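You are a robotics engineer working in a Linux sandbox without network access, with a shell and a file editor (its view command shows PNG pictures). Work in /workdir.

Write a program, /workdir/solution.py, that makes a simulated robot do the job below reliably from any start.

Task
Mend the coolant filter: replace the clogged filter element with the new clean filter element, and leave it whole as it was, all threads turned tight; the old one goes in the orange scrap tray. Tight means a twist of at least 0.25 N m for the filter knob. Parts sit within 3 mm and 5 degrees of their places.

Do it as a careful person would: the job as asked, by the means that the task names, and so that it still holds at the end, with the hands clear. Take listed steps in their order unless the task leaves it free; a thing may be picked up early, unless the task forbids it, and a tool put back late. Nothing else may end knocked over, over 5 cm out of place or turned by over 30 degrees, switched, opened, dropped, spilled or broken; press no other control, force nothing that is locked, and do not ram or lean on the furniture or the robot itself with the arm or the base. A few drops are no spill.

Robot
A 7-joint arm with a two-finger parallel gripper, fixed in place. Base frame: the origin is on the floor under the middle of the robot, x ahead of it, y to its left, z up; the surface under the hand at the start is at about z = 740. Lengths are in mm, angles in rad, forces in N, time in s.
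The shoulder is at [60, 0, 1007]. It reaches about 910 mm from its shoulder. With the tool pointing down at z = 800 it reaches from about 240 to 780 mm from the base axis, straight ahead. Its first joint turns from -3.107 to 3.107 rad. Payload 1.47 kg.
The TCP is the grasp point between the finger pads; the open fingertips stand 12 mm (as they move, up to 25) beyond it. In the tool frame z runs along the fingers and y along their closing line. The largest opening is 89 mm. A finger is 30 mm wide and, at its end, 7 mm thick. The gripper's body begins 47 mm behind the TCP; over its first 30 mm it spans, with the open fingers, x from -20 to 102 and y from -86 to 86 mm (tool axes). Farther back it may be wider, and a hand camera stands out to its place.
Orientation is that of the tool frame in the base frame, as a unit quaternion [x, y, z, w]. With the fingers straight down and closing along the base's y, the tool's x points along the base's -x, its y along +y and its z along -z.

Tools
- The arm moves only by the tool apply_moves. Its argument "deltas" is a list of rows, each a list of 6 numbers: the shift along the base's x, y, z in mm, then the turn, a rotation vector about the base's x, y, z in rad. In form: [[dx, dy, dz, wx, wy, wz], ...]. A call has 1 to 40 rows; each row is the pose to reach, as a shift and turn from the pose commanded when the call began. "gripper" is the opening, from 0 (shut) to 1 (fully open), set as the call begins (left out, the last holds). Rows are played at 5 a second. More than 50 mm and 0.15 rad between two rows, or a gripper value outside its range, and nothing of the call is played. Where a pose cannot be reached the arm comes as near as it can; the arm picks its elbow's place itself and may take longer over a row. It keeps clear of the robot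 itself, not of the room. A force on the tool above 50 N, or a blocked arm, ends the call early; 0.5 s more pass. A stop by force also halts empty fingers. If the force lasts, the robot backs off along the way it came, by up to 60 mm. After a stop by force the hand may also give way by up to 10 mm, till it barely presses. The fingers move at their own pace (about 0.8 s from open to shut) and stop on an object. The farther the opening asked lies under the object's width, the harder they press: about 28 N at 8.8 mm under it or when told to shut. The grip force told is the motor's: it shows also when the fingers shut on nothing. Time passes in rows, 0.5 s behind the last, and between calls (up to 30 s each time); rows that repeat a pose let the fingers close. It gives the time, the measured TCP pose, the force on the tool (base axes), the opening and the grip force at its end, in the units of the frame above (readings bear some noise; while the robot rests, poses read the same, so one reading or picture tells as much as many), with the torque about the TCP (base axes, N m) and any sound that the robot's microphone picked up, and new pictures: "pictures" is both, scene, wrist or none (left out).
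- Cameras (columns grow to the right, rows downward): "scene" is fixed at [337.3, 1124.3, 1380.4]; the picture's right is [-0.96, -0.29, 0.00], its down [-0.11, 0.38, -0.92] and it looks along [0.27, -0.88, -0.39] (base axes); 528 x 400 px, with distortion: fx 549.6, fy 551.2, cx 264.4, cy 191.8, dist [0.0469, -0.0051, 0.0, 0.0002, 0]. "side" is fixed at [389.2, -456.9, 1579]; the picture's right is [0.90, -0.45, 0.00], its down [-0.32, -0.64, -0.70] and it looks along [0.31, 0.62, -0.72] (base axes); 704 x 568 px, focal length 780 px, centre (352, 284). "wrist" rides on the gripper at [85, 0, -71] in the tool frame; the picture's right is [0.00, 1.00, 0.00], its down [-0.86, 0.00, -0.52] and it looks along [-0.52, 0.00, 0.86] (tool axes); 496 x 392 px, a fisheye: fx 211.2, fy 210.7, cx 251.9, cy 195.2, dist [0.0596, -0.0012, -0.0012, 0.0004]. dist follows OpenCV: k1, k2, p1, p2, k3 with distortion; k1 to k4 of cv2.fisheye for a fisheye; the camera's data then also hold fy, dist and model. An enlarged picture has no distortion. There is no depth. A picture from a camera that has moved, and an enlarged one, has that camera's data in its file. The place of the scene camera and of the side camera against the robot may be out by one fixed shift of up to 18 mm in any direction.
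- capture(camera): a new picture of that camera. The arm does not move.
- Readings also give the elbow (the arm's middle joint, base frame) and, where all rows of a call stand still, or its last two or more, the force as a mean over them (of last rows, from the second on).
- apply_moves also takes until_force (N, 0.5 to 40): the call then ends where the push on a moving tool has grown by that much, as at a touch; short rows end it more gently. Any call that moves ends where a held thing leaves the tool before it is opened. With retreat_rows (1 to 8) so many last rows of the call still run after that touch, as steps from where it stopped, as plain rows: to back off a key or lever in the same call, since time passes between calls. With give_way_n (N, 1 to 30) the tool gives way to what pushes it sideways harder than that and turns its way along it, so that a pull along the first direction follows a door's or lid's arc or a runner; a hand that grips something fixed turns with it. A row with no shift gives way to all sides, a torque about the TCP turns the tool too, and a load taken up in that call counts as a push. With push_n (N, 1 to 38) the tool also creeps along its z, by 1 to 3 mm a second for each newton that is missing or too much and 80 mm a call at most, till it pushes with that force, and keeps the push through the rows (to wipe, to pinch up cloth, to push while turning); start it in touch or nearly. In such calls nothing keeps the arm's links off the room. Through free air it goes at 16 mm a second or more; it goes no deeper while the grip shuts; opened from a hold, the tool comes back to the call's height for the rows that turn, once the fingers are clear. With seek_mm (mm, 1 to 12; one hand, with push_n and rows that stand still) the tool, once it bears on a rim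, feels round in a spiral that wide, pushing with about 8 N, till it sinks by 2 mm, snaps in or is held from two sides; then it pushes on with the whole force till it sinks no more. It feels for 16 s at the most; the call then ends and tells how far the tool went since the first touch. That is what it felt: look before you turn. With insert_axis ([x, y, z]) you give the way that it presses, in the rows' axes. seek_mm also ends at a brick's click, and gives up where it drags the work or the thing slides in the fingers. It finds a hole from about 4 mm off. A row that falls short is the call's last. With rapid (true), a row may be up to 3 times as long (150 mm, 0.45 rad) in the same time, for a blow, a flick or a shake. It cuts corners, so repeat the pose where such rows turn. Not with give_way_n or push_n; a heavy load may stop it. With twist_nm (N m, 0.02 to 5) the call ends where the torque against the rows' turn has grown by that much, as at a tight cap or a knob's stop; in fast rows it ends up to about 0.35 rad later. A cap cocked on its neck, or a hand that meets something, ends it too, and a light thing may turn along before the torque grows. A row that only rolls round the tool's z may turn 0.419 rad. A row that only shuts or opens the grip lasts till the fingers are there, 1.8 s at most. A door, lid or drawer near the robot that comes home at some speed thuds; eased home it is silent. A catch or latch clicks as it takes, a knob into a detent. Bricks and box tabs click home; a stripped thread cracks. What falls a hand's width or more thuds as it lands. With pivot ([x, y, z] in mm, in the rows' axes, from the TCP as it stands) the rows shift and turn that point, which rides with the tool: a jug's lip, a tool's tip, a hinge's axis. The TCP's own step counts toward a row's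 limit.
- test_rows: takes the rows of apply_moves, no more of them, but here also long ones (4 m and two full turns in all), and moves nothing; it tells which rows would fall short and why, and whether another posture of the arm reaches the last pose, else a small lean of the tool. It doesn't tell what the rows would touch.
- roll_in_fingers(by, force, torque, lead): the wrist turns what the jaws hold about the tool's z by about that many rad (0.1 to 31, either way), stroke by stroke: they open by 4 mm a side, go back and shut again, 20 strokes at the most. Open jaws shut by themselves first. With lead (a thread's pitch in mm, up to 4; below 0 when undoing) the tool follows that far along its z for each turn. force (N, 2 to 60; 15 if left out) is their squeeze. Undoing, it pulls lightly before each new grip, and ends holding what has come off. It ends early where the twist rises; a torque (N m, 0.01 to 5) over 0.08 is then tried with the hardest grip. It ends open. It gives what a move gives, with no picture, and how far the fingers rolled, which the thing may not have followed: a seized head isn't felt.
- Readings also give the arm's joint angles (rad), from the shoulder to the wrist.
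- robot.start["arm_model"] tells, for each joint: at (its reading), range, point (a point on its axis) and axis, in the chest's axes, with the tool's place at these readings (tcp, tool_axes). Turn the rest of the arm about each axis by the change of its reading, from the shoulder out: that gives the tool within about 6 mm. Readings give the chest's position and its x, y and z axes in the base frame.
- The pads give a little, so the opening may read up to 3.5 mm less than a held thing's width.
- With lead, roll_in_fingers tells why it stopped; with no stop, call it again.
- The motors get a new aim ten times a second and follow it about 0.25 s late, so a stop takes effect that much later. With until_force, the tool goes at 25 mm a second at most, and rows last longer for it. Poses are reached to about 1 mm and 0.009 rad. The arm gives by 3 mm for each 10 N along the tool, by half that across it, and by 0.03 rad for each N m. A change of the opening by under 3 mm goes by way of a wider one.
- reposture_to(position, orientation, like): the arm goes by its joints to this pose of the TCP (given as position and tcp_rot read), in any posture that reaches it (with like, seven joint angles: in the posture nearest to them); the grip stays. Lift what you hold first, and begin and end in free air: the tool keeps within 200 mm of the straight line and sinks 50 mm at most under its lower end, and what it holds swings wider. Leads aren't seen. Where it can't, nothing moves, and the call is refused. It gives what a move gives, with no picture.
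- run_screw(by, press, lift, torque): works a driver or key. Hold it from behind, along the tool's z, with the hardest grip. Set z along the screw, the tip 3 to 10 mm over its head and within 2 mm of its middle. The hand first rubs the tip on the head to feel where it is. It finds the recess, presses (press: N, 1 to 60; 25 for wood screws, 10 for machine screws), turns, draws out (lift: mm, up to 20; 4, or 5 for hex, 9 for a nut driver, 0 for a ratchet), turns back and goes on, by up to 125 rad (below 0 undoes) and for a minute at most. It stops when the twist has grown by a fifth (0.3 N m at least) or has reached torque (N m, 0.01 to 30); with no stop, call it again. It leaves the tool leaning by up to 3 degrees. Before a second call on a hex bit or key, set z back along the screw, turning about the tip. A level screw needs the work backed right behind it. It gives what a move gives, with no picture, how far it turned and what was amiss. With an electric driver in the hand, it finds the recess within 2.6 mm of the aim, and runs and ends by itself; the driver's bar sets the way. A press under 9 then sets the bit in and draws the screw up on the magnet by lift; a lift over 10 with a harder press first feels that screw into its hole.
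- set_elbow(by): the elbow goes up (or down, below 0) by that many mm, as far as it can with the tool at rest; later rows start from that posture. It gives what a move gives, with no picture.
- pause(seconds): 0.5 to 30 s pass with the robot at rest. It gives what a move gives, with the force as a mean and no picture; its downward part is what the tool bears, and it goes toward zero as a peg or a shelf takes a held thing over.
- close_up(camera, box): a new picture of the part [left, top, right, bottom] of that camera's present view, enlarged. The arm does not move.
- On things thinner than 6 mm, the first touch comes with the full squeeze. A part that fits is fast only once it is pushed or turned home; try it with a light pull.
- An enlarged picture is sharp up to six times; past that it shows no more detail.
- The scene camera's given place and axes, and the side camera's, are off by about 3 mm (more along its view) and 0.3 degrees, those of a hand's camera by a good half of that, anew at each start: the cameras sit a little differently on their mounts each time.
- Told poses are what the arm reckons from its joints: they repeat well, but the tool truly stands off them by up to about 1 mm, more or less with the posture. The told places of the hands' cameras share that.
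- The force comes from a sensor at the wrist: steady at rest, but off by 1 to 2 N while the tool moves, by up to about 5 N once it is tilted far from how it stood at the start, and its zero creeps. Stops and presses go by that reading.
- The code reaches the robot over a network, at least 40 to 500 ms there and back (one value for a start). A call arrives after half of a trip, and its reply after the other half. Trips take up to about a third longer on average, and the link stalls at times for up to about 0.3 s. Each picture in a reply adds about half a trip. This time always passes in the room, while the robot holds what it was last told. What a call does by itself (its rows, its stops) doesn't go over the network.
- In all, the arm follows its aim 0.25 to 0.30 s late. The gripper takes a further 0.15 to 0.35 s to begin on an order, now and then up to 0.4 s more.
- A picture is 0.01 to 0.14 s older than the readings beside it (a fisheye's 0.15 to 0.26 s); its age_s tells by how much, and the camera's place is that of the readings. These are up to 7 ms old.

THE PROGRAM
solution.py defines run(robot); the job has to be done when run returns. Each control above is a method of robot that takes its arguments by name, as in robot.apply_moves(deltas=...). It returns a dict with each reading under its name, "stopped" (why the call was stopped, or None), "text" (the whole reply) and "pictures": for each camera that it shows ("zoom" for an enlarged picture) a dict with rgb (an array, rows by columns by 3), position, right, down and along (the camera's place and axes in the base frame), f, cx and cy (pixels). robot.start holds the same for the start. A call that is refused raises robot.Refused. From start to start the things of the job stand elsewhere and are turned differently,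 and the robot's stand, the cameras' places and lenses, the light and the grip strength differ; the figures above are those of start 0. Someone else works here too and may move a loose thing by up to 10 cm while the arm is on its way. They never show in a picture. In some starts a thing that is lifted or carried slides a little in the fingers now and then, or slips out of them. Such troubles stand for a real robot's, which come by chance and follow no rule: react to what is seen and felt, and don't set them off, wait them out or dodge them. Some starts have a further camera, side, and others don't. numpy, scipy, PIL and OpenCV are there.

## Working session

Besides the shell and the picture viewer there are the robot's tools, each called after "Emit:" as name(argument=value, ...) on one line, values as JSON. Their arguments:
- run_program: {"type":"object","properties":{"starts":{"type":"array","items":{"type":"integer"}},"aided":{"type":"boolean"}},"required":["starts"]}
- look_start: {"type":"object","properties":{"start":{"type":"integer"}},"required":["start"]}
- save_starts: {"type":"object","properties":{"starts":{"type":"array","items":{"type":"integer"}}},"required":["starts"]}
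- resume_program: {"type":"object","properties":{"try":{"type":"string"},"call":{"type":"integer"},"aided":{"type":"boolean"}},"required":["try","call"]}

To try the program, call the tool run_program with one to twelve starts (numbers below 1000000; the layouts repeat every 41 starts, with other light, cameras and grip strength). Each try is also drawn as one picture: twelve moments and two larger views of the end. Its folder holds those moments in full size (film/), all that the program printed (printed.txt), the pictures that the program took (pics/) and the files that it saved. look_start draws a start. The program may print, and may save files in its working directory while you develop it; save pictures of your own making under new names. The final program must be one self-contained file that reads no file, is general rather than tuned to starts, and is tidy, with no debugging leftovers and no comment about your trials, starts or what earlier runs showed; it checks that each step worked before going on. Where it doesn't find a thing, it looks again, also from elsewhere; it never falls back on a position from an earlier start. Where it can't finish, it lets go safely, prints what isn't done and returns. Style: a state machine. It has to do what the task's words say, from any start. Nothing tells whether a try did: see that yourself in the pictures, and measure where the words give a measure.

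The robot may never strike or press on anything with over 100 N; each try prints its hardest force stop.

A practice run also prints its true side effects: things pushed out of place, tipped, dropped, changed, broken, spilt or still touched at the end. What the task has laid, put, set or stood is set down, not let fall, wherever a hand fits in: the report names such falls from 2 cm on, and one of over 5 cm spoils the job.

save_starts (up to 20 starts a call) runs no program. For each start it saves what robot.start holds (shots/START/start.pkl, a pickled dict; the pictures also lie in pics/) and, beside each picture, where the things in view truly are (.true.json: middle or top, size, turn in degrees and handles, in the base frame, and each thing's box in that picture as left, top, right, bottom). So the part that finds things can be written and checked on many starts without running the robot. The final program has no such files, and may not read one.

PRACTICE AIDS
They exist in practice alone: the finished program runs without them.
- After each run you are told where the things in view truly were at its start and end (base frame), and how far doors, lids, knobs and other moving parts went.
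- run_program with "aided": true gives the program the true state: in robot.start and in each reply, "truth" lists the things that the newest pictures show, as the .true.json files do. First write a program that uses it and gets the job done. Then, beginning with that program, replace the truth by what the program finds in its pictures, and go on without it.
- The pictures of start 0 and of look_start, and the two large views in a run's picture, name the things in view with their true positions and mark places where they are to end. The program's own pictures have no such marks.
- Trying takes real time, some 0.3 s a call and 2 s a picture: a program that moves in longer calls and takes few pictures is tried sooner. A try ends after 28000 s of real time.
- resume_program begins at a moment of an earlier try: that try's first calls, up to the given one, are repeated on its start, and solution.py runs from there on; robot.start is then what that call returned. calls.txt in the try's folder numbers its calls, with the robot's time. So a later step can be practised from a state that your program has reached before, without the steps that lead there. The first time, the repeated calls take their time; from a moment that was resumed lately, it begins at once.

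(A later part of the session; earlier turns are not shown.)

View /workdir/runs/034_start23/film.png

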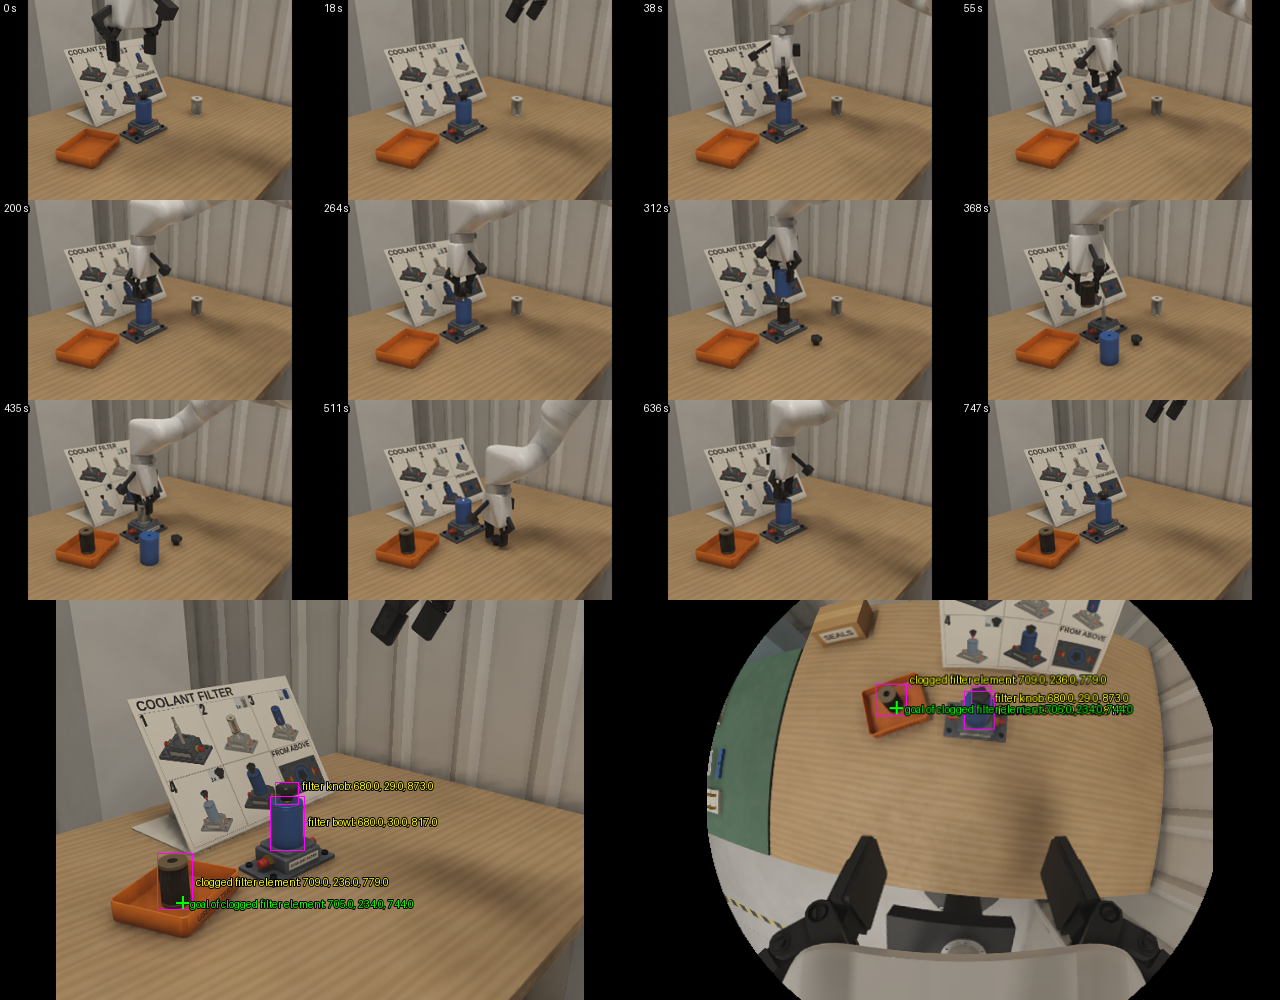

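```bash
cd /workdir && wc -l src/*.py && cat src/a_head.py src/b_shape.py
```

```text
  151 src/a_head.py
  181 src/b_shape.py
  448 src/c_vision.py
  191 src/d_arm.py
  533 src/e_hand.py
  275 src/f_job.py
 1779 total
"""Replace the clogged element of the coolant filter.

A state machine (class Job) unscrews the knob, lifts off the bowl, sets the old
element down in the scrap tray, and puts the clean element, the bowl and the
knob back on the stud.  Every part is found in the hand camera's pictures by
fitting its outline, on the bench as well as in the fingers.
Lengths are in mm, angles in rad, forces in N, torques in N m.
"""
from collections import Counter, namedtuple
from contextlib import suppress
from enum import Enum
from functools import cached_property
from itertools import product

import cv2
import numpy as np
from scipy import ndimage
from scipy.spatial.distance import cdist
from scipy.spatial.transform import Rotation

X, Y, Z = np.eye(3)

BENCH_Z = 740.0
SEAT_Z = BENCH_Z + 36.0         # where the element and the bowl stand on the filter's head
STUD_TIP_Z = SEAT_Z + 91.0
TRAY_FLOOR_Z = BENCH_Z + 4.0
TRAY_RIM_Z = BENCH_Z + 35.0
TRAY_SIZE = np.array([150.0, 130.0])
THREAD_PITCH = 1.25
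LOOSENING_TORQUE = 1.0
TIGHTENING_TORQUE = 0.42
TIGHT_TORQUE = 0.25 + 0.05      # what the task asks for, and a margin for the sensor's noise


class Setback(Exception):
    """A step did not work; the job has to take stock before it goes on."""


class Lost(Setback):
    """A search of the whole bench has found nothing."""


# ------------------------------------------------------------------ geometry

def unit(v):
    return v / np.maximum(np.linalg.norm(v, axis=-1, keepdims=True), 1e-9)


def turn(vector):
    """The rotation matrix of a rotation vector."""
    return Rotation.from_rotvec(vector).as_matrix()


def turn_vector(matrix):
    return Rotation.from_matrix(matrix).as_rotvec()


def angle_between(a, b):
    return np.arctan2(np.linalg.norm(np.cross(a, b)), a @ b)


def swing(a, b):
    """The shortest rotation vector that takes direction a to direction b."""
    return unit(np.cross(a, b)) * angle_between(a, b)


def wrap(angle, period=2 * np.pi):
    return (angle + period / 2) % period - period / 2


def heading_of(v):
    return np.arctan2(v[1], v[0])


def at_height(point, z):
    return np.array([point[0], point[1], z], float)


def level_distance(a, b):
    return np.hypot(a[..., 0] - b[..., 0], a[..., 1] - b[..., 1])


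def box_distance(points, half_sizes):
    outside = np.abs(points) - half_sizes
    return np.linalg.norm(np.maximum(outside, 0), axis=-1) + np.minimum(outside.max(-1), 0)


def cylinder_distance(points, radius, half_height):
    return box_distance(np.stack([level_distance(points, 0 * Z), points[..., 2]], -1), [radius, half_height])


def pointing_down(yaw):
    """Tool axes with the fingers straight down and the camera toward yaw."""
    return turn(yaw * Z) @ np.diag([1.0, -1.0, -1.0])


def grid(half_sizes, step):
    """Offsets that fill a box."""
    ticks = [step * np.arange(-int(h / step), int(h / step) + 1) for h in half_sizes]
    return np.stack(np.meshgrid(*ticks, indexing="ij"), -1).reshape(-1, len(ticks))


def leans(most, step):
    """Rotation vectors that lean the z axis to all sides."""
    vectors = grid([most, most, 0], step)
    return vectors[np.linalg.norm(vectors, axis=1) <= most]


def circle(count, axes):
    """Directions all round in the plane of the first two axes."""
    angles = np.arange(count)[:, None] * 2 * np.pi / count
    return np.cos(angles) * axes[:, 0] + np.sin(angles) * axes[:, 1]


def ramp(value, zero, one):
    return np.clip((value - zero) / (one - zero), 0.0, 1.0)


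class Pose:
    """A place p and axes R (as columns)."""

    def __init__(self, p, R=np.eye(3)):
        self.p = np.array(p, float)
        self.R = 1.5 * R - 0.5 * R @ R.T @ R    # keeps rounding errors from building up

    def __matmul__(self, other):
        return Pose(self.apply(other.p), self.R @ other.R)

    @property
    def axis(self):
        return self.R[:, 2]

    def apply(self, points):
        return points @ self.R.T + self.p

    def local(self, points):
        return (points - self.p) @ self.R

    def inverse(self):
        return Pose(-self.p @ self.R, self.R.T)

    def shifted(self, shift):
        return Pose(self.p + shift, self.R)

    def at_height(self, z):
        return Pose(at_height(self.p, z), self.R)

    def upended(self):
        return Pose(self.p, self.R * [1, -1, -1])


# -------------------------------------------------------------------- shapes

class Shape:
    """A round or five-lobed solid about its z axis, with the origin at half height.

    Each row of the profile, from the foot up, gives: height, radius, depth of
    the lobes, and whether a line shows there.  A cover is a second shape that
    stands on its top and hides some of it.
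    """
    SIDES = 60
    LOBES = 5

    def __init__(self, profile, cover=None):
        self.profile, self.cover = np.array(profile, float), cover
        self.height = self.profile[-1, 0]
        self.profile[:, 0] -= self.height / 2
        self.radius = (self.profile[:, 1] + self.profile[:, 2]).max()
        self.lobed = bool(self.profile[:, 2].any())
        rings = [self.profile[0]]
        for low, high in zip(self.profile, self.profile[1:]):
            pieces = int((high[0] - low[0]) / 2.5) + 1
            rings += [(low + (high - low) * k / pieces) * [1, 1, 1, 0] for k in range(1, pieces)]
            rings.append(high)
        self._build_mesh(np.array(rings))
        self.girth = np.ptp(self.vertices[:, 1])

    def _build_mesh(self, rings):
        angles = np.arange(self.SIDES) * 2 * np.pi / self.SIDES
        r = rings[:, 1:2] + rings[:, 2:3] * np.cos(self.LOBES * angles)
        here = np.stack([r * np.cos(angles), r * np.sin(angles), rings[:, :1] + 0 * r], -1)
        beside = np.roll(here, -1, 1)
        normals = unit(np.cross(beside[1:] - here[:-1], here[1:] - beside[:-1]))

        def joined(around, upward):
            return np.concatenate([around.reshape(-1, 3), upward.reshape(-1, 3)])

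        self.vertices = here.reshape(-1, 3)
        self.faces = ((here[:-1] + beside[1:]) / 2).reshape(-1, 3)
        self.normals = normals.reshape(-1, 3)
        self.edge_points = joined((here + beside)[1:-1] / 2, (here[1:] + here[:-1]) / 2)
        self.edge_tangents = unit(joined((beside - here)[1:-1], here[1:] - here[:-1]))
        self.edge_sides = joined(normals[:-1], normals), joined(normals[1:], np.roll(normals, 1, 1))
        self.edge_drawn = np.zeros(len(self.edge_points), bool)
        drawn = np.repeat(rings[1:-1, 3] > 0, self.SIDES)
        self.edge_drawn[:len(drawn)] = drawn

    def contains(self, points, skin=0.15):
        z = points[..., 2]
        radius, lobe = (np.interp(z, self.profile[:, 0], self.profile[:, k]) for k in (1, 2))
        radius = radius + lobe * np.cos(self.LOBES * np.arctan2(points[..., 1], points[..., 0]))
        return (np.abs(z) < self.height / 2 - skin) & (level_distance(points, 0 * Z) < radius - skin)

    def hides(self, points, eye):
        rays = points + np.arange(1.0, 36.0, 1.5)[:, None, None] * unit(eye - points)
        hidden = self.contains(rays)
        if self.cover is not None:
            hidden |= self.cover.contains(rays - Z * (self.height + self.cover.height) / 2, skin=-2.0)
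        return hidden.any(0)

    def lines(self, eye):
        """Points and tangents of the outline and of the creases that show from eye."""
        to_eye = eye - self.edge_points
        left, right = (np.einsum("ij,ij->i", side, to_eye) > 0 for side in self.edge_sides)
        shown = np.flatnonzero((left != right) | (left & self.edge_drawn))
        shown = shown[~self.hides(self.edge_points[shown], eye)]
        return self.edge_points[shown], self.edge_tangents[shown]

    def surface(self, eye, count=60):
        """Some points of the side that faces eye."""
        facing = np.maximum(np.einsum("ij,ij->i", self.normals, unit(eye - self.faces)) - 0.25, 0)
        share = np.cumsum(facing)
        points = self.faces[np.searchsorted(share, (np.arange(count) + 0.5) / count * share[-1])]
        return points if self.cover is None else points[~self.hides(points, eye)]

    def depth(self, R):
        """How far the solid reaches below its middle when it is turned by R."""
        return -(self.vertices @ R[2]).min()

    def spins(self, count=8):
        """The turns about its own axis that look different."""
        count = count if self.lobed else 1
        return [turn(Z * 2 * np.pi / self.LOBES * k / count) for k in range(count)]

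    def resting_attitudes(self):
        """The ways to stand or lie on a level floor whose outlines differ."""
        standing = [turn(tilt * Y) @ spin for tilt in (0, np.pi)[:1 + self.lobed] for spin in self.spins(6)]
        lying = [min((turn(tilt * Y) @ spin for tilt in np.radians(range(55, 95))), key=self.depth)
                 for spin in self.spins(2)]
        lying += [turn(np.pi / 2 * Y) @ self.spins(2)[-1]] * self.lobed
        headings = np.radians(range(0, 360, 15) if self.lobed else range(0, 180, 8))
        return standing + [turn(heading * Z) @ R for heading in headings for R in lying]

    def leaning_attitudes(self):
        tilts = np.radians(range(20, 180, 20) if self.lobed else range(10, 90, 14))
        return [turn(heading * Z) @ turn(tilt * Y) @ spin for tilt in tilts for spin in self.spins(2)
                for heading in np.arange(0, 2 * np.pi, (tilts[1] - tilts[0]) / np.sin(tilt))]


BOWL_GROOVE = 76
BOWL_PROFILE = [(0, 25.6, 0, 0), (0, 25.7, 0, 1), (0, 28, 0, 1), (BOWL_GROOVE, 28, 0, 1), (82, 28, 0, 1),
                (82, 4.7, 0, 1), (82, 4.6, 0, 0)]
BOWL = Shape(BOWL_PROFILE)
ELEMENT = Shape([(0, 9.3, 0, 0), (0, 9.4, 0, 1), (0, 21.8, 0, 1), (6, 22, 0, 1), (6.1, 21.3, 0, 0),
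                 (63.9, 21.3, 0, 0), (64, 22, 0, 1), (70, 21.8, 0, 1), (70, 7.8, 0, 1), (70, 7.7, 0, 0)])
KNOB = Shape([(0, 4, 0, 0), (0, 10.1, 0, 1), (2.6, 10, 0, 1), (15.3, 10, 0, 0), (15.3, 15, 1.65, 0),
              (19, 17.45, 1.9, 0), (27, 17.45, 1.9, 0), (30, 15.2, 1.65, 1), (30, 1, 0, 0)])
BOWL_UNDER_KNOB = Shape(BOWL_PROFILE, cover=KNOB)


def looks_blue(warmth, lightness):
    return ramp(warmth, -0.7, -1.0)


def looks_black(warmth, lightness):
    glaring = ramp(warmth, -0.25, -0.4) * ramp(lightness, 0.0, -0.3)
    return np.maximum(ramp(lightness, -0.7, -1.1), glaring) * ramp(warmth, -0.85, -0.65)


def looks_white(warmth, lightness):
    return ramp(warmth, -0.08, -0.22) * ramp(warmth, -0.75, -0.6) * ramp(lightness, -1.3, -0.9)


def looks_brown(warmth, lightness):
    return ramp(lightness, -0.1, -1.0) * ramp(warmth, -0.45, -0.3) * ramp(warmth, 0.9, 0.6)


def looks_orange(warmth, lightness):
    return ramp(warmth + 0.25 * lightness, 0.13, 0.28) * ramp(lightness, -1.9, -1.6)


def looks_odd(warmth, lightness):
    return ramp(np.abs(warmth) + 0.4 * np.abs(lightness), 0.2, 0.35)


def looks_like_bench(warmth, lightness):
    return (np.abs(warmth) < 0.25) & (lightness > -0.8)


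class Part:
    """A loose part, and where it was last seen (None while that isn't known)."""

    def __init__(self, name, shape, looks, seat=SEAT_Z, grip_depth=10.0, mouth=None):
        self.name, self.shape, self.looks = name, shape, looks
        self.seat = seat                # height of its foot in the whole filter
        self.grip_depth = grip_depth    # how far under its top the TCP goes
        self.mouth = mouth              # radii inside and outside the rim of the hole that marks its foot
        self.pose = None
        self.foot_belief = 0.0          # evidence that pose has the ends the right way round
        self.failed_grasps = []         # tool poses that came to nothing since it was last held
        self.false_leads = []           # places where it seemed to be since then, and was not
        self.stroke_ends = []           # places toward which the fingers have tried to roll it since then

    def give_up_on(self, grasp):
        """Forget where the part is, and remember that this grasp came to nothing."""
        self.failed_grasps.append(grasp)
        self.pose = None

    def not_there(self):
        self.false_leads.append(self.pose.p)
        self.pose = None

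    def fallen(self):
        return self.pose is not None and abs(self.pose.axis[2]) < np.cos(0.2)

    def opening(self):
        """How wide the fingers open for it: less where it may have rolled up against something."""
        return 2 * self.shape.radius + (10 if self.fallen() or self.failed_grasps else 22)

    def distance(self, points):
        return cylinder_distance(self.pose.local(points), self.shape.radius, self.shape.height / 2)

    def foot(self, pose):
        return pose.p - pose.axis * self.shape.height / 2

    def lowest(self, pose):
        return pose.p[2] - self.shape.depth(pose.R)

    def resting(self, place, floor, R=np.eye(3)):
        return Pose(at_height(place, floor + self.shape.depth(R)), R)
```

```bash
cd /workdir && cat src/c_vision.py
```

```text
# -------------------------------------------------------------------- vision

Fit = namedtuple("Fit", "pose support colour")


def finger_reach(width):
    """How far the fingertips stand beyond the TCP at this opening."""
    return np.interp(width, [0, 20, 37, 56, 70, 89], [25, 25, 24, 21.5, 18.5, 12])


class View:
    """A picture with its camera (axes: right, down, along) and the hand that shows in it."""

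    def __init__(self, picture, camera, tool, width, bench_colour=None):
        self.rgb = np.asarray(picture["rgb"], np.float32)
        self.size = np.array(self.rgb.shape[1::-1])
        self.focal = np.array([picture["f"], picture.get("fy", picture["f"])])
        self.centre = np.array([picture["cx"], picture["cy"]]) - 0.5
        self.fisheye = picture["dist"] if picture.get("model") == "fisheye" else None
        self.camera, self.tool, self.width = camera, tool, width
        self.bench_colour = bench_colour

    def project(self, points):
        local = self.camera.local(points)
        if self.fisheye is None:
            return local[..., :2] / np.maximum(local[..., 2:], 1.0) * self.focal + self.centre
        off_axis = np.arctan2(np.hypot(local[..., :1], local[..., 1:2]), local[..., 2:])
        bent = off_axis * np.polyval([*self.fisheye[::-1], 1.0], off_axis ** 2)
        return unit(local[..., :2]) * bent * self.focal + self.centre

    def scale_at(self, point):
        """Pixels to a millimetre."""
        return self.focal[0] / np.linalg.norm(point - self.camera.p)

    def shows(self, points):
        """Which points are in the picture and not behind the hand."""
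        pixels = self.project(points)
        shown = ((pixels > 3) & (pixels < self.size - 4)).all(-1)
        shown &= unit(self.camera.local(points))[..., 2] > 0.45
        eye = self.tool.local(self.camera.p)
        ray = self.tool.local(points) - eye + 1e-9
        gap, tip = self.width / 2, finger_reach(self.width)
        boxes = [((-16, gap + 0.3, tip - 46), (16, gap + 9, tip + 1)),
                 ((-13, gap + 2, -60), (13, gap + 15, tip - 6)),
                 ((-18, gap + 1, -90), (18, 95, tip - 36)),
                 ((-30, 0, -150), (27, 60, -45))]
        for (low, high), side in product(boxes, ([1, 1, 1], [1, -1, 1])):
            a, b = (np.multiply(low, side) - eye) / ray, (np.multiply(high, side) - eye) / ray
            enter, leave = np.minimum(a, b).max(-1), np.maximum(a, b).min(-1)
            shown &= ~((enter < leave) & (enter < 1) & (leave > 0))
        return shown

    def sample(self, image, pixels):
        index = np.clip(np.rint(pixels).astype(int), 0, self.size - 1)
        return image[index[..., 1], index[..., 0]]

    @cached_property
    def tones(self):
        """The picture, smoothed and with its dark parts spread out."""
        return np.log(cv2.GaussianBlur(self.rgb, (0, 0), 0.8) + 40.0)

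    @cached_property
    def colours(self):
        """Warmth (red over blue) and lightness as logarithms; both are zero on the bench."""
        ratio = np.log((cv2.GaussianBlur(self.rgb, (0, 0), 1.0) + 4.0) / (self.bench_colour + 4.0))
        return ratio[..., 0] - ratio[..., 2], ratio.mean(-1)

    def edge_maps(self, slack):
        """For eight directions: how clearly an edge runs across it within slack pixels."""
        tones = cv2.GaussianBlur(self.tones, (0, 0), 0.8)
        dx, dy = (cv2.Sobel(tones, cv2.CV_32F, *order, scale=1 / 8) for order in ((1, 0), (0, 1)))
        xx, yy, xy = (dx * dx).sum(-1), (dy * dy).sum(-1), (dx * dy).sum(-1)
        direction = 0.5 * np.arctan2(2 * xy, xx - yy)
        strength = np.sqrt(xx + yy)
        strength /= 0.012 + cv2.dilate(strength, np.ones((5, 5), np.uint8))
        window = cv2.getStructuringElement(cv2.MORPH_ELLIPSE, (2 * int(slack) + 1,) * 2)
        maps = [strength * np.cos(direction - k * np.pi / 8) ** 16 for k in range(8)]
        return np.array([cv2.GaussianBlur(cv2.dilate(m, window), (0, 0), 0.3 + slack / 2) for m in maps])

    def lines(self, shape, pose):
        """The shape's visible lines: own points, their pixels, and normals in the picture."""
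        points, tangents = shape.lines(pose.local(self.camera.p))
        shown = self.shows(pose.apply(points))
        points, tangents = points[shown], tangents[shown]
        pixels = self.project(pose.apply(points))
        along = unit(self.project(pose.apply(points + 0.1 * tangents)) - pixels)
        return points, pixels, along[:, ::-1] * [1, -1]

    def match(self, shape, pose, reach):
        """Pair the shape's lines with edges up to reach pixels away.

        Gives own points, the edges' pixels, the normals, and how clear each edge is (0 to 1).
        """
        points, pixels, normals = self.lines(shape, pose)
        if not len(points):
            return points, pixels, normals, np.zeros(0)
        across = np.arange(-int(2 * reach) - 3, int(2 * reach) + 4) / 2
        spots = (pixels[:, None, None] + across[:, None, None] * normals[:, None, None]
                 + np.arange(-2, 3)[:, None] * (normals[:, ::-1] * [1, -1])[:, None, None])
        strips = cv2.remap(self.tones, spots.reshape(len(points), -1, 2).astype(np.float32), None,
                           cv2.INTER_LINEAR, borderMode=cv2.BORDER_REPLICATE)
        strips = strips.reshape(*spots.shape[:3], 3).mean(2)
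        slope = np.linalg.norm(strips[:, 2:] - strips[:, :-2], axis=-1)
        before, middle, after = slope[:, :-2], slope[:, 1:-1], slope[:, 2:]
        peak = np.where((middle >= before) & (middle > after), middle, 0.0)
        best = np.argmax(np.sqrt(peak) * np.exp(-0.5 * (across[2:-2] / reach) ** 2), 1)
        before, middle, after, peak = (a[np.arange(len(best)), best] for a in (before, middle, after, peak))
        fraction = np.clip((after - before) / (2 * (2 * middle - before - after) + 1e-9), -1, 1)
        offset = across[2:-2][best] + fraction / 2
        return points, pixels + offset[:, None] * normals, normals, ramp(peak, 0.008, 0.035)


def refine(views, shape, guess, slack, axes=np.eye(3)):
    """Draw a pose onto the edges; slack is its freedom in shift and turn along the given axes."""
    change = np.zeros(6)
    pose = guess
    for reach in (6, 4, 3, 2, 2, 1.5):
        matrix = np.diag(1 / np.square(slack))
        pull = -matrix @ change
        for view in views:
            points, found, normals, clarity = view.match(shape, pose, reach)
            placed = pose.apply(points)
            pixels = view.project(placed)
            miss = ((found - pixels) * normals).sum(1)
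            motions = [*axes.T, *(np.cross(axis, placed - pose.p) for axis in axes.T)]
            slopes = np.array([((view.project(placed + 1e-3 * m) - pixels) * normals).sum(1) / 1e-3
                               for m in motions])
            weight = 0.3 * clarity / (1 + (miss / (0.4 * reach)) ** 2)
            matrix = matrix + (slopes * weight) @ slopes.T
            pull = pull + slopes @ (weight * miss)
        change += np.linalg.solve(matrix, pull)
        pose = Pose(guess.p + axes @ change[:3], turn(axes @ change[3:]) @ guess.R)
    return pose


def colour_probes(view, shape, pose):
    """Visible points on the shape and just beside its outline, with weights that compare them."""
    inside = pose.apply(shape.surface(pose.local(view.camera.p)))
    outward = circle(24, turn(swing(Z, unit(view.camera.p - pose.p))))
    vertices = pose.apply(shape.vertices[::2])
    outside = vertices[np.argmax(unit(vertices - view.camera.p) @ outward.T, 0)] + 3.5 * outward
    inside, outside = inside[view.shows(inside)], outside[view.shows(outside)]
    weights = [np.full(len(points), sign / max(len(points), 8)) for points, sign in ((inside, 1), (outside, -0.6))]
    return np.concatenate([inside, outside]), np.concatenate(weights)


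def colour_score(view, shape, looks, pose):
    probes, weights = colour_probes(view, shape, pose)
    return looks(*(view.sample(channel, view.project(probes)) for channel in view.colours)) @ weights


def other_element(view, part, pose, margin=0.0):
    """Whether the part is one of the two elements, and it is the other one that shows at pose."""
    white, brown = (colour_score(view, part.shape, looks, pose) for looks in (looks_white, looks_brown))
    cleanness = white - brown - 0.27
    return part.shape is ELEMENT and (-cleanness if part.looks is looks_white else cleanness) > margin


def assess(view, part, pose):
    """How well the edges and the colours of a picture bear out a pose."""
    every = view.project(pose.apply(part.shape.lines(pose.local(view.camera.p))[0]))

    def lengths(pixels):
        return 1 / np.exp(-np.square(cdist(pixels, every) / (1.3 * view.scale_at(pose.p)))).sum(1)

    _, pixels, _ = view.lines(part.shape, pose)
    _, found, _, clarity = view.match(part.shape, pose, 3)
    support = (clarity * ramp(np.linalg.norm(found - pixels, axis=1), 1.8, 0.8)) @ lengths(pixels)
    support /= max(lengths(pixels).sum(), 0.7 * lengths(every).sum())
    return Fit(pose, support, colour_score(view, part.shape, part.looks, pose))


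def search(view, part, guesses, offsets, step, slack, axes=np.eye(3), keep=5):
    """Try each guess at each offset (step mm apart), refine the best few, and give the best fit."""
    edges = view.edge_maps(max(1.5, 0.55 * step * view.scale_at(guesses[0].p)))
    likeness = part.looks(*view.colours)
    ranked = []
    for guess in guesses:
        points, _, normals = view.lines(part.shape, guess)
        if len(points) < 25:
            continue
        chosen = np.linspace(0, len(points) - 1, 70).astype(int)
        direction = np.rint(heading_of(normals[chosen].T) * 8 / np.pi).astype(int) % 8
        pixels = view.project(guess.apply(points[chosen]) + offsets[:, None])
        index = np.clip(np.rint(pixels).astype(int), 0, view.size - 1)
        probes, weights = colour_probes(view, part.shape, guess)
        score = edges[direction, index[..., 1], index[..., 0]].mean(1)
        score += 0.4 * view.sample(likeness, view.project(probes + offsets[:, None])) @ weights
        for _ in range(keep if len(guesses) < keep else 2):
            best = np.argmax(score)
            ranked.append((score[best], guess.shifted(offsets[best])))
            score[np.linalg.norm(offsets - offsets[best], axis=1) < 1.8 * step] = -1.0
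    ranked.sort(key=lambda entry: -entry[0])
    fits = [assess(view, part, refine([view], part.shape, pose, slack, axes)) for _, pose in ranked[:keep]]
    return max(fits, key=merit, default=Fit(guesses[0], 0.0, 0.0))


def merit(fit):
    return fit.support + 0.4 * fit.colour


def convincing(fit):
    return fit.support > 0.55 and merit(fit) > 0.75


def certain(fit):
    return fit.support > 0.68 and convincing(fit)


def mouth_evidence(view, part, pose):
    """Above 0 where a picture bears out which end of a round part is its foot, by the wider mouth there.

    The bowl's mouth is dark; an element's is a chamfer, which may also catch the light.
    """
    if pose.local(view.camera.p)[2] > 0:
        return -mouth_evidence(view, part, pose.upended())
    facing = unit(part.foot(pose) - view.camera.p) @ pose.axis
    refitted = search(view, part, [pose], grid([2, 2, 4], 2) @ pose.R.T, 2, [3, 3, 3, 0.03, 0.03, 0.1], keep=2).pose
    contrasts = []
    for guess in (pose, refitted):
        inner, outer = (view.sample(view.tones, view.project(part.foot(guess) + radius * circle(48, guess.R)))
                        for radius in part.mouth)
        shade = (outer - inner).mean(1)
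        contrasts.append(np.median(shade if part.shape is BOWL else np.abs(shade)))
    return ramp(facing * np.ptp(part.mouth), 0.7, 1.4) * np.clip(10 * (np.mean(contrasts) - 0.06), -0.5, 0.5)


def groove_evidence(view, pose):
    """Above 0 where a picture of the bowl's side shows the fine dark groove under its top."""
    outward = circle(72, pose.R)
    outward = outward[outward @ unit(view.camera.p - pose.p) > 0.6]
    if len(outward) < 8:
        return 0.0
    heights = BOWL_GROOVE - BOWL.height / 2 + np.linspace(-3, 3, 25)
    arcs = pose.p + BOWL.radius * outward + heights[:, None, None] * pose.axis
    tones = view.sample(view.tones, view.project(arcs)).mean((1, 2))
    return 0.5 * ramp((np.minimum(tones[:-8], tones[8:]) - tones[4:-4]).max(), 0.01, 0.1)


def foot_evidence(view, part, pose):
    """Above 0 where a picture shows that pose has the ends of a round part the right way round."""
    evidence = mouth_evidence(view, part, pose) if part.mouth else 0.0
    if part.shape is BOWL:
        evidence += groove_evidence(view, pose) - groove_evidence(view, pose.upended())
    return evidence


def recognise(view, part, spot, head):
    """Fit a part that shows near spot, whether it stands, lies, hangs on the stud of the head, or leans."""
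    eye, shape = view.camera.p, part.shape
    slack = [6, 6, 6, 0.1, 0.1, 0.3]

    def in_sight(floor, R):
        return Pose(eye + (spot - eye) * (floor + shape.depth(R) - eye[2]) / (spot[2] - eye[2]), R)

    guesses = [in_sight(part.seat, R) for R in shape.spins(6)]
    guesses += [in_sight(BENCH_Z, R) for R in shape.resting_attitudes()]
    fit = search(view, part, guesses, grid([30, 30, 0], 2.5), 2.5, slack, keep=8)
    if not certain(fit) and head is not None and level_distance(spot, head.p) < 80:
        rise = (STUD_TIP_Z - part.seat) / 2
        guesses = [Pose(at_height(head.p, part.seat + rise), turn(lean)) @ Pose(Z * shape.height / 2, spin)
                   for lean in leans(0.6, 0.1) for spin in shape.spins(3)]
        fit = max(fit, search(view, part, guesses, grid([6, 6, rise + 4], 3), 3, slack, keep=8), key=merit)
    if not certain(fit):
        floors = BENCH_Z + 5, max(part.seat, SEAT_Z + 50)
        guesses = [in_sight(floor, R) for floor in floors for R in shape.leaning_attitudes()]
        offsets = grid([21, 21, 0], 3.5) @ turn(swing(Z, eye - spot)).T
        fit = max(fit, search(view, part, guesses, offsets, 3.5, [30, 30, 30, 0.3, 0.3, 0.3], keep=10), key=merit)
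    return fit


def fit_near(view, part, pose):
    """Fit a part close to a pose; a fit that leans differently counts only if it is beyond doubt."""
    guesses = [pose @ Pose(0 * Z, spin) for spin in part.shape.spins()]
    fit = search(view, part, guesses, grid([10, 10, 6], 2), 2, [5, 5, 5, 0.05, 0.05, 0.3])
    if convincing(fit):
        return fit
    guesses = [pose @ Pose(0 * Z, turn(lean) @ spin) for lean in leans(0.35, 0.08) for spin in part.shape.spins(4)]
    leaning = search(view, part, guesses, grid([12, 12, 12], 3), 3, [6, 6, 6, 0.1, 0.1, 0.3], keep=8)
    return leaning if certain(leaning) else fit


# ------------------------------------------------------------ the bench's map

CELL = 4.0
MAP_X, MAP_Y = np.meshgrid(np.arange(160.0, 1100.0, CELL), np.arange(-640.0, 760.0, CELL), indexing="ij")


def map_points(z):
    return np.stack([MAP_X, MAP_Y, np.full_like(MAP_X, z)], -1)


def map_value(layer, points):
    row = np.clip(np.rint((points[..., 0] - MAP_X[0, 0]) / CELL).astype(int), 0, layer.shape[0] - 1)
    column = np.clip(np.rint((points[..., 1] - MAP_Y[0, 0]) / CELL).astype(int), 0, layer.shape[1] - 1)
    return layer[row, column]


def from_above(view, z, load=None):
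    """A picture laid on the level z: its colours, and which cells show past the hand and its load."""
    points = map_points(z)
    pixels = view.project(points)
    shown = view.shows(points)
    if load is not None:
        cover = np.zeros(view.rgb.shape[:2], np.uint8)
        cv2.fillConvexPoly(cover, cv2.convexHull(np.rint(view.project(load)).astype(np.int32)), 1)
        shown &= view.sample(cv2.dilate(cover, np.ones((9, 9), np.uint8)), pixels) == 0
    return [view.sample(channel, pixels) for channel in view.colours], shown


def beyond_bench(view):
    """Cells that belong to something large which is not the bench: the leaflet, walls, the floor."""
    colours, shown = from_above(view, BENCH_Z)
    bench = ndimage.binary_opening(looks_like_bench(*colours) & shown, iterations=3)
    side = int(180 / CELL)
    other = np.pad(~bench, side, constant_values=True)
    return ndimage.maximum_filter(ndimage.minimum_filter(other, side), side)[side:-side, side:-side]


def likely_spots(view, part, bench, count=6):
    """Where to look closely, the likeliest first: at blobs of the part's colour and size, the stud and the tray."""
    z = BENCH_Z + part.shape.height / 2
    points, eye = map_points(z), view.camera.p
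    colours, shown = from_above(view, z)
    likeness, oddness = part.looks(*colours), ndimage.grey_closing(looks_odd(*colours), 5)
    unlikely = map_value(beyond_bench(view), eye + (points - eye) * (BENCH_Z - eye[2]) / (z - eye[2]))
    weight = shown * np.where(unlikely | (level_distance(points, 0 * Z) > 930), 0.3, 1.0)
    if bench.head is not None:
        cells = (weight == 1) & (likeness + oddness > 0.2)
        weight[cells] = np.where(bench.accounts_for(points[cells], eye), 0.35, 1.0)
    size = part.shape.radius / CELL

    def standing_out(layer, surround):
        inner, outer = (ndimage.gaussian_filter(layer * weight, spread * size) for spread in (0.6, 2))
        return np.maximum(inner - surround * outer, 0)

    blobs = standing_out(likeness, 0.7) + standing_out(oddness, 1.8)
    peaks = (blobs == ndimage.maximum_filter(blobs, int(3 * size))) & (blobs > 0.06)
    spots = list(points[peaks][np.argsort(-blobs[peaks])[:count]])
    haunts = [part.resting(thing.p, floor).p
              for thing, floor in ((bench.head, part.seat), (bench.tray, TRAY_FLOOR_Z)) if thing is not None]
    return spots[:1] + haunts + spots[1:]


def fit_tray(view, load, least=0.4):
    """The pose of the tray's floor, or None if less than the least share of the tray shows."""
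    layers = [from_above(view, z, load) for z in (TRAY_FLOOR_Z, TRAY_RIM_Z)]
    floor, rim = (np.where(ndimage.binary_fill_holes(looks_orange(*colours) > 0.5), 1, -1) * shown
                  for colours, shown in layers)
    evidence = np.where(floor * rim == 0, floor + rim, np.minimum(floor, rim))
    stencil = grid([100, 100, 0], CELL)
    side = round(np.sqrt(len(stencil)))
    best, tray = 0.0, None
    for yaw in np.radians(range(0, 180, 5)):
        inside = (np.abs((stencil @ turn(yaw * Z))[:, :2]) < TRAY_SIZE / 2).all(1).reshape(side, side)
        score, seen = (cv2.filter2D(np.float32(layer), -1, np.float32(inside / inside.sum()))
                       for layer in (evidence, evidence != 0))
        score[score < np.maximum(least, 0.4 * seen)] = 0.0
        if score.max() > best:
            cell = np.unravel_index(score.argmax(), score.shape)
            best, tray = score.max(), Pose([MAP_X[cell], MAP_Y[cell], TRAY_FLOOR_Z], turn(yaw * Z))
    return tray


def port_heading(view, stud):
    """The heading of the line through the two red port caps of the filter's head."""
    points = map_points(BENCH_Z + 20)
    points = points[level_distance(points, stud) < 80]
    red, green, _ = view.sample(view.rgb, view.project(points)).T
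    return np.angle(np.exp(2j * heading_of((points - stud).T))[red > 1.9 * green + 10].sum()) / 2


class Bench:
    """What stands where."""

    def __init__(self, parts):
        self.parts = parts
        self.head = None        # on the bench under the stud, with x along the ports
        self.tray = None
        self.margin = None      # map of the distance to the leaflet and to the bench's edges
        self.wall_y = None      # of the wall along the bench's right edge
        self.taken = []         # places where setting a part down has not worked

    def outline(self, view):
        beyond = beyond_bench(view)
        self.margin = CELL * (ndimage.distance_transform_edt(~beyond) - ndimage.distance_transform_edt(beyond))
        self.wall_y = MAP_Y[~beyond].min()

    def clearance(self, points, part=None):
        """The distance from points to the nearest thing but the part.

        For a part on the floor of the tray or of the bench, the other side of the tray's wall counts as solid.
        """
        local = self.head.local(points)
        leaflet = map_value(self.margin, points) + 0.45 * local[..., 2]
        distances = [box_distance(local, [76, 50, 9]), box_distance(local, [46, 41, 42]),
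                     box_distance(local, [70, 11, 32]), cylinder_distance(local, 7, STUD_TIP_Z - BENCH_Z),
                     np.where(points[..., 0] > self.head.p[0] + 60, leaflet, np.inf), points[..., 1] - self.wall_y]
        if self.tray is not None:
            wall = self.outside_tray(points)
            if part is not None and part.pose is not None and part.lowest(part.pose) < TRAY_FLOOR_Z + 8:
                wall = np.maximum(wall * np.sign(self.outside_tray(part.pose.p)), 0)
            distances.append(box_distance(np.stack([wall, local[..., 2]], -1), [3, TRAY_RIM_Z - BENCH_Z]))
        distances += [other.distance(points) for other in self.parts if other is not part and other.pose is not None]
        return np.min(distances, 0)

    def accounts_for(self, points, eye):
        """Which points are in line with a known thing, as seen from eye."""
        sight_lines = points + np.arange(-40, 150, 6)[:, None, None] * unit(eye - points)
        return self.clearance(sight_lines).min(0) < 3

    def outside_tray(self, points):
        return box_distance(self.tray.local(points)[..., :2], TRAY_SIZE / 2 - 2)

    def free_places(self, part, near, count=12):
        """Roomy places on the bare bench, those close to near first."""
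        points = map_points(BENCH_Z + 20)[::5, ::5].reshape(-1, 3)
        radius = level_distance(points, 0 * Z)
        points = points[(radius > 440) & (radius < 710) & (map_value(self.margin, points) > 90)]
        room = self.clearance(points, part)
        if self.tray is not None:
            room = np.minimum(room, self.outside_tray(points))
        for place in self.taken:
            room = np.minimum(room, level_distance(points, place) - 20)
        cost = level_distance(points, near) + 8 * np.maximum(85 - room, 0)
        return points[np.argsort(cost)[:count]]

    def neighbours(self, part):
        """The other loose parts that were last seen close to a part."""
        return [other for other in self.parts if other is not part and other.pose is not None
                and not self.on_stud(other) and level_distance(other.pose.p, part.pose.p) < 100]

    def can_bear(self, part, pose):
        """Whether the bench, the tray or the filter is there to bear a part at pose."""
        on_filter = self.head is None or level_distance(pose.p, self.head.p) < 70
        return map_value(self.margin, pose.p) > 0 and (on_filter or part.lowest(pose) < TRAY_RIM_Z + 15)

    def on_stud(self, part, within=8.0, lean=0.25):
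        return (part.pose is not None and level_distance(part.pose.p, self.head.p) < within
                and angle_between(part.pose.axis, Z) < lean)

    def seated(self, part):
        return self.on_stud(part, 2.8, np.radians(4)) and -4 < part.foot(part.pose)[2] - part.seat < 2.5

    def in_tray(self, part):
        return (part.pose is not None and part.lowest(part.pose) < TRAY_FLOOR_Z + 5
                and self.outside_tray(part.pose.p) < -13)
```

```bash
cd /workdir && cat src/d_arm.py
```

```text
# ------------------------------------------------------------ arm and camera

FULL_OPENING = 89.0
FOLDED, STRETCHED = 0.42, 0.99      # the extensions between which the arm works well


def tool_axes(yaw, tilt=0.0):
    """Tool axes with a level closing line; tilt swings the fingers toward yaw, and the camera up."""
    return pointing_down(yaw) @ turn(tilt * Y)


def hand_balls(width):
    """Balls (x, y, z, radius in the tool frame) that cover the hand and its camera."""
    gap, tip = width / 2, finger_reach(width)
    half = [(x, gap + 4, tip - 4, 4.5) for x in (-11, 0, 11)]
    half += [(x, gap + 7, tip - back, 7.5) for x in (-8, 8) for back in (14, 28, 42)]
    half += [(0, gap + 16, tip - 58, 16), (0, gap + 28, -72, 16), (0, 25, -72, 27), (0, 15, -110, 36)]
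    middle = [(0, 0, -72, 27), (0, 0, -160, 52), (0, 0, -225, 55), (-47, 0, -100, 26),
              (60, 0, -100, 14), (91, 0, -80, 21)]
    return np.concatenate([half, np.multiply(half, [1, -1, 1, 1]), middle])


class Arm:
    """Moves the tool to poses in the base frame, and keeps track of the commanded one."""

    def __init__(self, robot):
        self.robot = robot
        model = robot.start["arm_model"]
        shoulder, elbow, wrist = np.array(model["point"])[[0, 3, 4]]
        self.shoulder = shoulder + robot.start["chest position"]
        self.stretch = np.linalg.norm(elbow - shoulder) + np.linalg.norm(wrist - elbow)
        self.wrist_in_tool = np.array(model["tool_axes"]) @ (wrist - model["tcp"])
        self.joint_limits = np.transpose(model["range"])
        self.take_over(robot.start)

    @property
    def width(self):
        return self.reading["width"]

    @property
    def measured(self):
        return Pose(self.reading["position"], Rotation.from_quat(self.reading["tcp_rot"]).as_matrix())

    def take_over(self, reading):
        """Go on from a reading after the robot has moved by itself."""
        self.reading = reading
        self.pose = self.measured
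        self.rests = 1

    def azimuth(self, point):
        return heading_of(point - self.shoulder)

    def wrist(self, pose):
        inward = turn(swing(-Z, pose.axis)) @ unit(at_height(self.shoulder - pose.p, 0))
        return pose.p + self.wrist_in_tool[2] * pose.axis + np.hypot(*self.wrist_in_tool[:2]) * inward

    def extension(self, pose):
        """How far the arm has to stretch for a pose, from 0 (folded) to 1 (straight)."""
        return np.linalg.norm(self.wrist(pose) - self.shoulder) / self.stretch

    def within_reach(self, pose):
        """The pose, drawn in on its level if it would stretch the arm too far."""
        excess = max(self.extension(pose) - STRETCHED, 0.0) * self.stretch
        return pose.shifted(excess * unit(at_height(self.shoulder - pose.p, 0)))

    def lean_and_roll(self, pose, near=0.0):
        """A pose's lean from straight down, and about where it puts the last joint."""
        lean = swing(-Z, pose.axis)
        roll = self.azimuth(pose.p) - heading_of(turn(-lean) @ pose.R[:, 0])
        return lean, near + wrap(roll - near)

    def path(self, target, speed):
        """Rows along a straight line, eased at both ends, that keep the last joint within its range."""
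        lean0, roll0 = self.lean_and_roll(self.pose, self.reading["joint angles"][6])
        lean1, roll1 = self.lean_and_roll(target)
        yaw0, yaw1 = self.azimuth(self.pose.p) - roll0, self.azimuth(target.p) - roll1
        shift = target.p - self.pose.p
        rows = max(np.linalg.norm(shift) / (speed / 5), np.hypot(yaw1 - yaw0, np.linalg.norm(lean1 - lean0)) / 0.125)
        steps = [0.35, 0.65, *[1.0] * int(rows - 1), 0.65, 0.35] if rows > 1 else [1.0]
        return [Pose(self.pose.p + s * shift,
                     turn(lean0 + s * (lean1 - lean0)) @ pointing_down(yaw0 + s * (yaw1 - yaw0)))
                for s in np.cumsum(steps) / np.sum(steps)]

    def play(self, poses, **options):
        """Play poses as rows, in as many calls as they need; False if they were cut short."""
        while poses:
            turns = [turn_vector(pose.R @ self.pose.R.T) for pose in poses[:40]]
            count = next((k for k, w in enumerate(turns) if np.linalg.norm(w) > 2.9), len(turns))
            played, poses = poses[:count], poses[count:]
            rows = [np.r_[pose.p - self.pose.p, w].tolist() for pose, w in zip(played, turns)]
            self.reading = self.robot.apply_moves(deltas=rows, **options)
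            if self.reading["stopped"] and "until_force" in options:
                way = unit(played[-1].p - self.pose.p)
                nearest = min(played, key=lambda pose: np.linalg.norm(pose.p - self.measured.p))
                self.pose = nearest.shifted(way * (way @ (self.measured.p - nearest.p)))
            elif self.reading["stopped"] or "push_n" in options:
                self.take_over(self.reading)
            else:
                self.pose = played[-1]
            if self.reading["stopped"]:
                return False
        return True

    def move(self, target, speed=200.0, width=None):
        """Move through free air."""
        options = {} if width is None else {"gripper": min(width / FULL_OPENING, 1.0)}
        if not self.play(self.path(target, speed) + [target], **options):
            raise Setback(f"a move was stopped: {self.reading['stopped']}")
        shift, twist = self.measured.p - target.p, turn_vector(self.measured.R @ target.R.T)
        if np.linalg.norm(shift) > 5 or np.linalg.norm(twist) > 0.06:
            self.take_over(self.reading)
            raise Setback("the arm fell short of a pose")
        self.rests += 1
        trust = max(1 / self.rests, 0.15)
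        self.pose = Pose(target.p + trust * shift, turn(trust * twist) @ target.R)

    def feel(self, target, speed, force):
        """Move until the tool meets something; True if it did."""
        return not self.play(self.path(target, speed) + [target], until_force=force)

    def at_joint_limit(self):
        return np.abs(self.joint_limits - self.reading["joint angles"]).min() < 0.1

    def wound_up(self):
        """Whether the shoulder or the forearm has turned out of the arm's plane, which costs reach and accuracy."""
        joints = self.reading["joint angles"]
        return abs(joints[0] - self.azimuth(self.wrist(self.pose))) > 0.7 or abs(joints[4]) > 1.4

    def unwind(self, pose):
        """Go to a pose that points down in free air, and there turn the arm into its plane if there is a way."""
        self.play(self.path(pose, 130.0))
        self.take_over(self.reading)
        like = [float(self.azimuth(pose.p)), 0.2, 0.0, 1.7, 0.0, 1.3, float(self.lean_and_roll(pose)[1])]
        with suppress(self.robot.Refused):
            self.take_over(self.robot.reposture_to(position=pose.p.tolist(), like=like,
                                                   orientation=Rotation.from_matrix(pose.R).as_quat().tolist()))

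    def grip(self, width):
        self.play([self.pose] * 2, gripper=float(np.clip(width / FULL_OPENING, 0, 1)))

    def roll(self, by, torque):
        """Turn a threaded part stroke by stroke; gives the reason why it stopped."""
        self.take_over(self.robot.roll_in_fingers(by=by, force=20, torque=torque,
                                                  lead=float(np.sign(by)) * THREAD_PITCH))
        return self.reading["stopped"] or ""


class HandCamera:
    """Takes pictures, and places them with the camera's true seat on the hand."""

    def __init__(self, robot, arm):
        self.robot, self.arm = robot, arm
        self.lens = robot.start["pictures"]["wrist"]
        tool = Pose(robot.start["position"], np.transpose(robot.start["arm_model"]["tool_axes"]))
        self.mount = tool.inverse() @ self.told_pose(self.lens)
        self.mount_error = np.zeros(3)
        self.bench_colour = None

    @staticmethod
    def told_pose(picture):
        return Pose(picture["position"], np.transpose([picture["right"], picture["down"], picture["along"]]))

    def view(self, picture, tool=None):
        if tool is None:
            told = self.told_pose(picture) @ self.mount.inverse()
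            aim = self.arm.pose
            tool = Pose((told.p + aim.p) / 2, turn(turn_vector(told.R @ aim.R.T) / 2) @ aim.R)
        return View(picture, tool @ self.mount.shifted(self.mount_error), tool, self.arm.width, self.bench_colour)

    def wide(self):
        view = self.view(self.robot.capture(camera="wrist")["pictures"]["wrist"])
        if self.bench_colour is None:
            below = at_height(view.camera.p, BENCH_Z) + grid([120, 350, 0], 10)
            self.bench_colour = np.median(view.sample(view.rgb, view.project(below[view.shows(below)])), 0)
            view.bench_colour = self.bench_colour
        return view

    def close_up(self, point, radius):
        """An enlarged picture of a ball round point."""
        whole = self.view(self.lens, self.arm.pose)
        half = np.clip(radius * whole.scale_at(point), 36, 110)
        middle = np.clip(whole.project(point), half, whole.size - half)
        box = np.rint(np.r_[middle - half, middle + half]).astype(int).tolist()
        return self.view(self.robot.close_up(camera="wrist", box=box)["pictures"]["zoom"])

    def looking_down_from(self, eye):
        """The tool pose that puts the camera at eye, looking straight down."""
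        R = tool_axes(self.arm.azimuth(eye), angle_between(self.mount.axis, Z))
        return Pose(eye - R @ self.mount.p, R)
```

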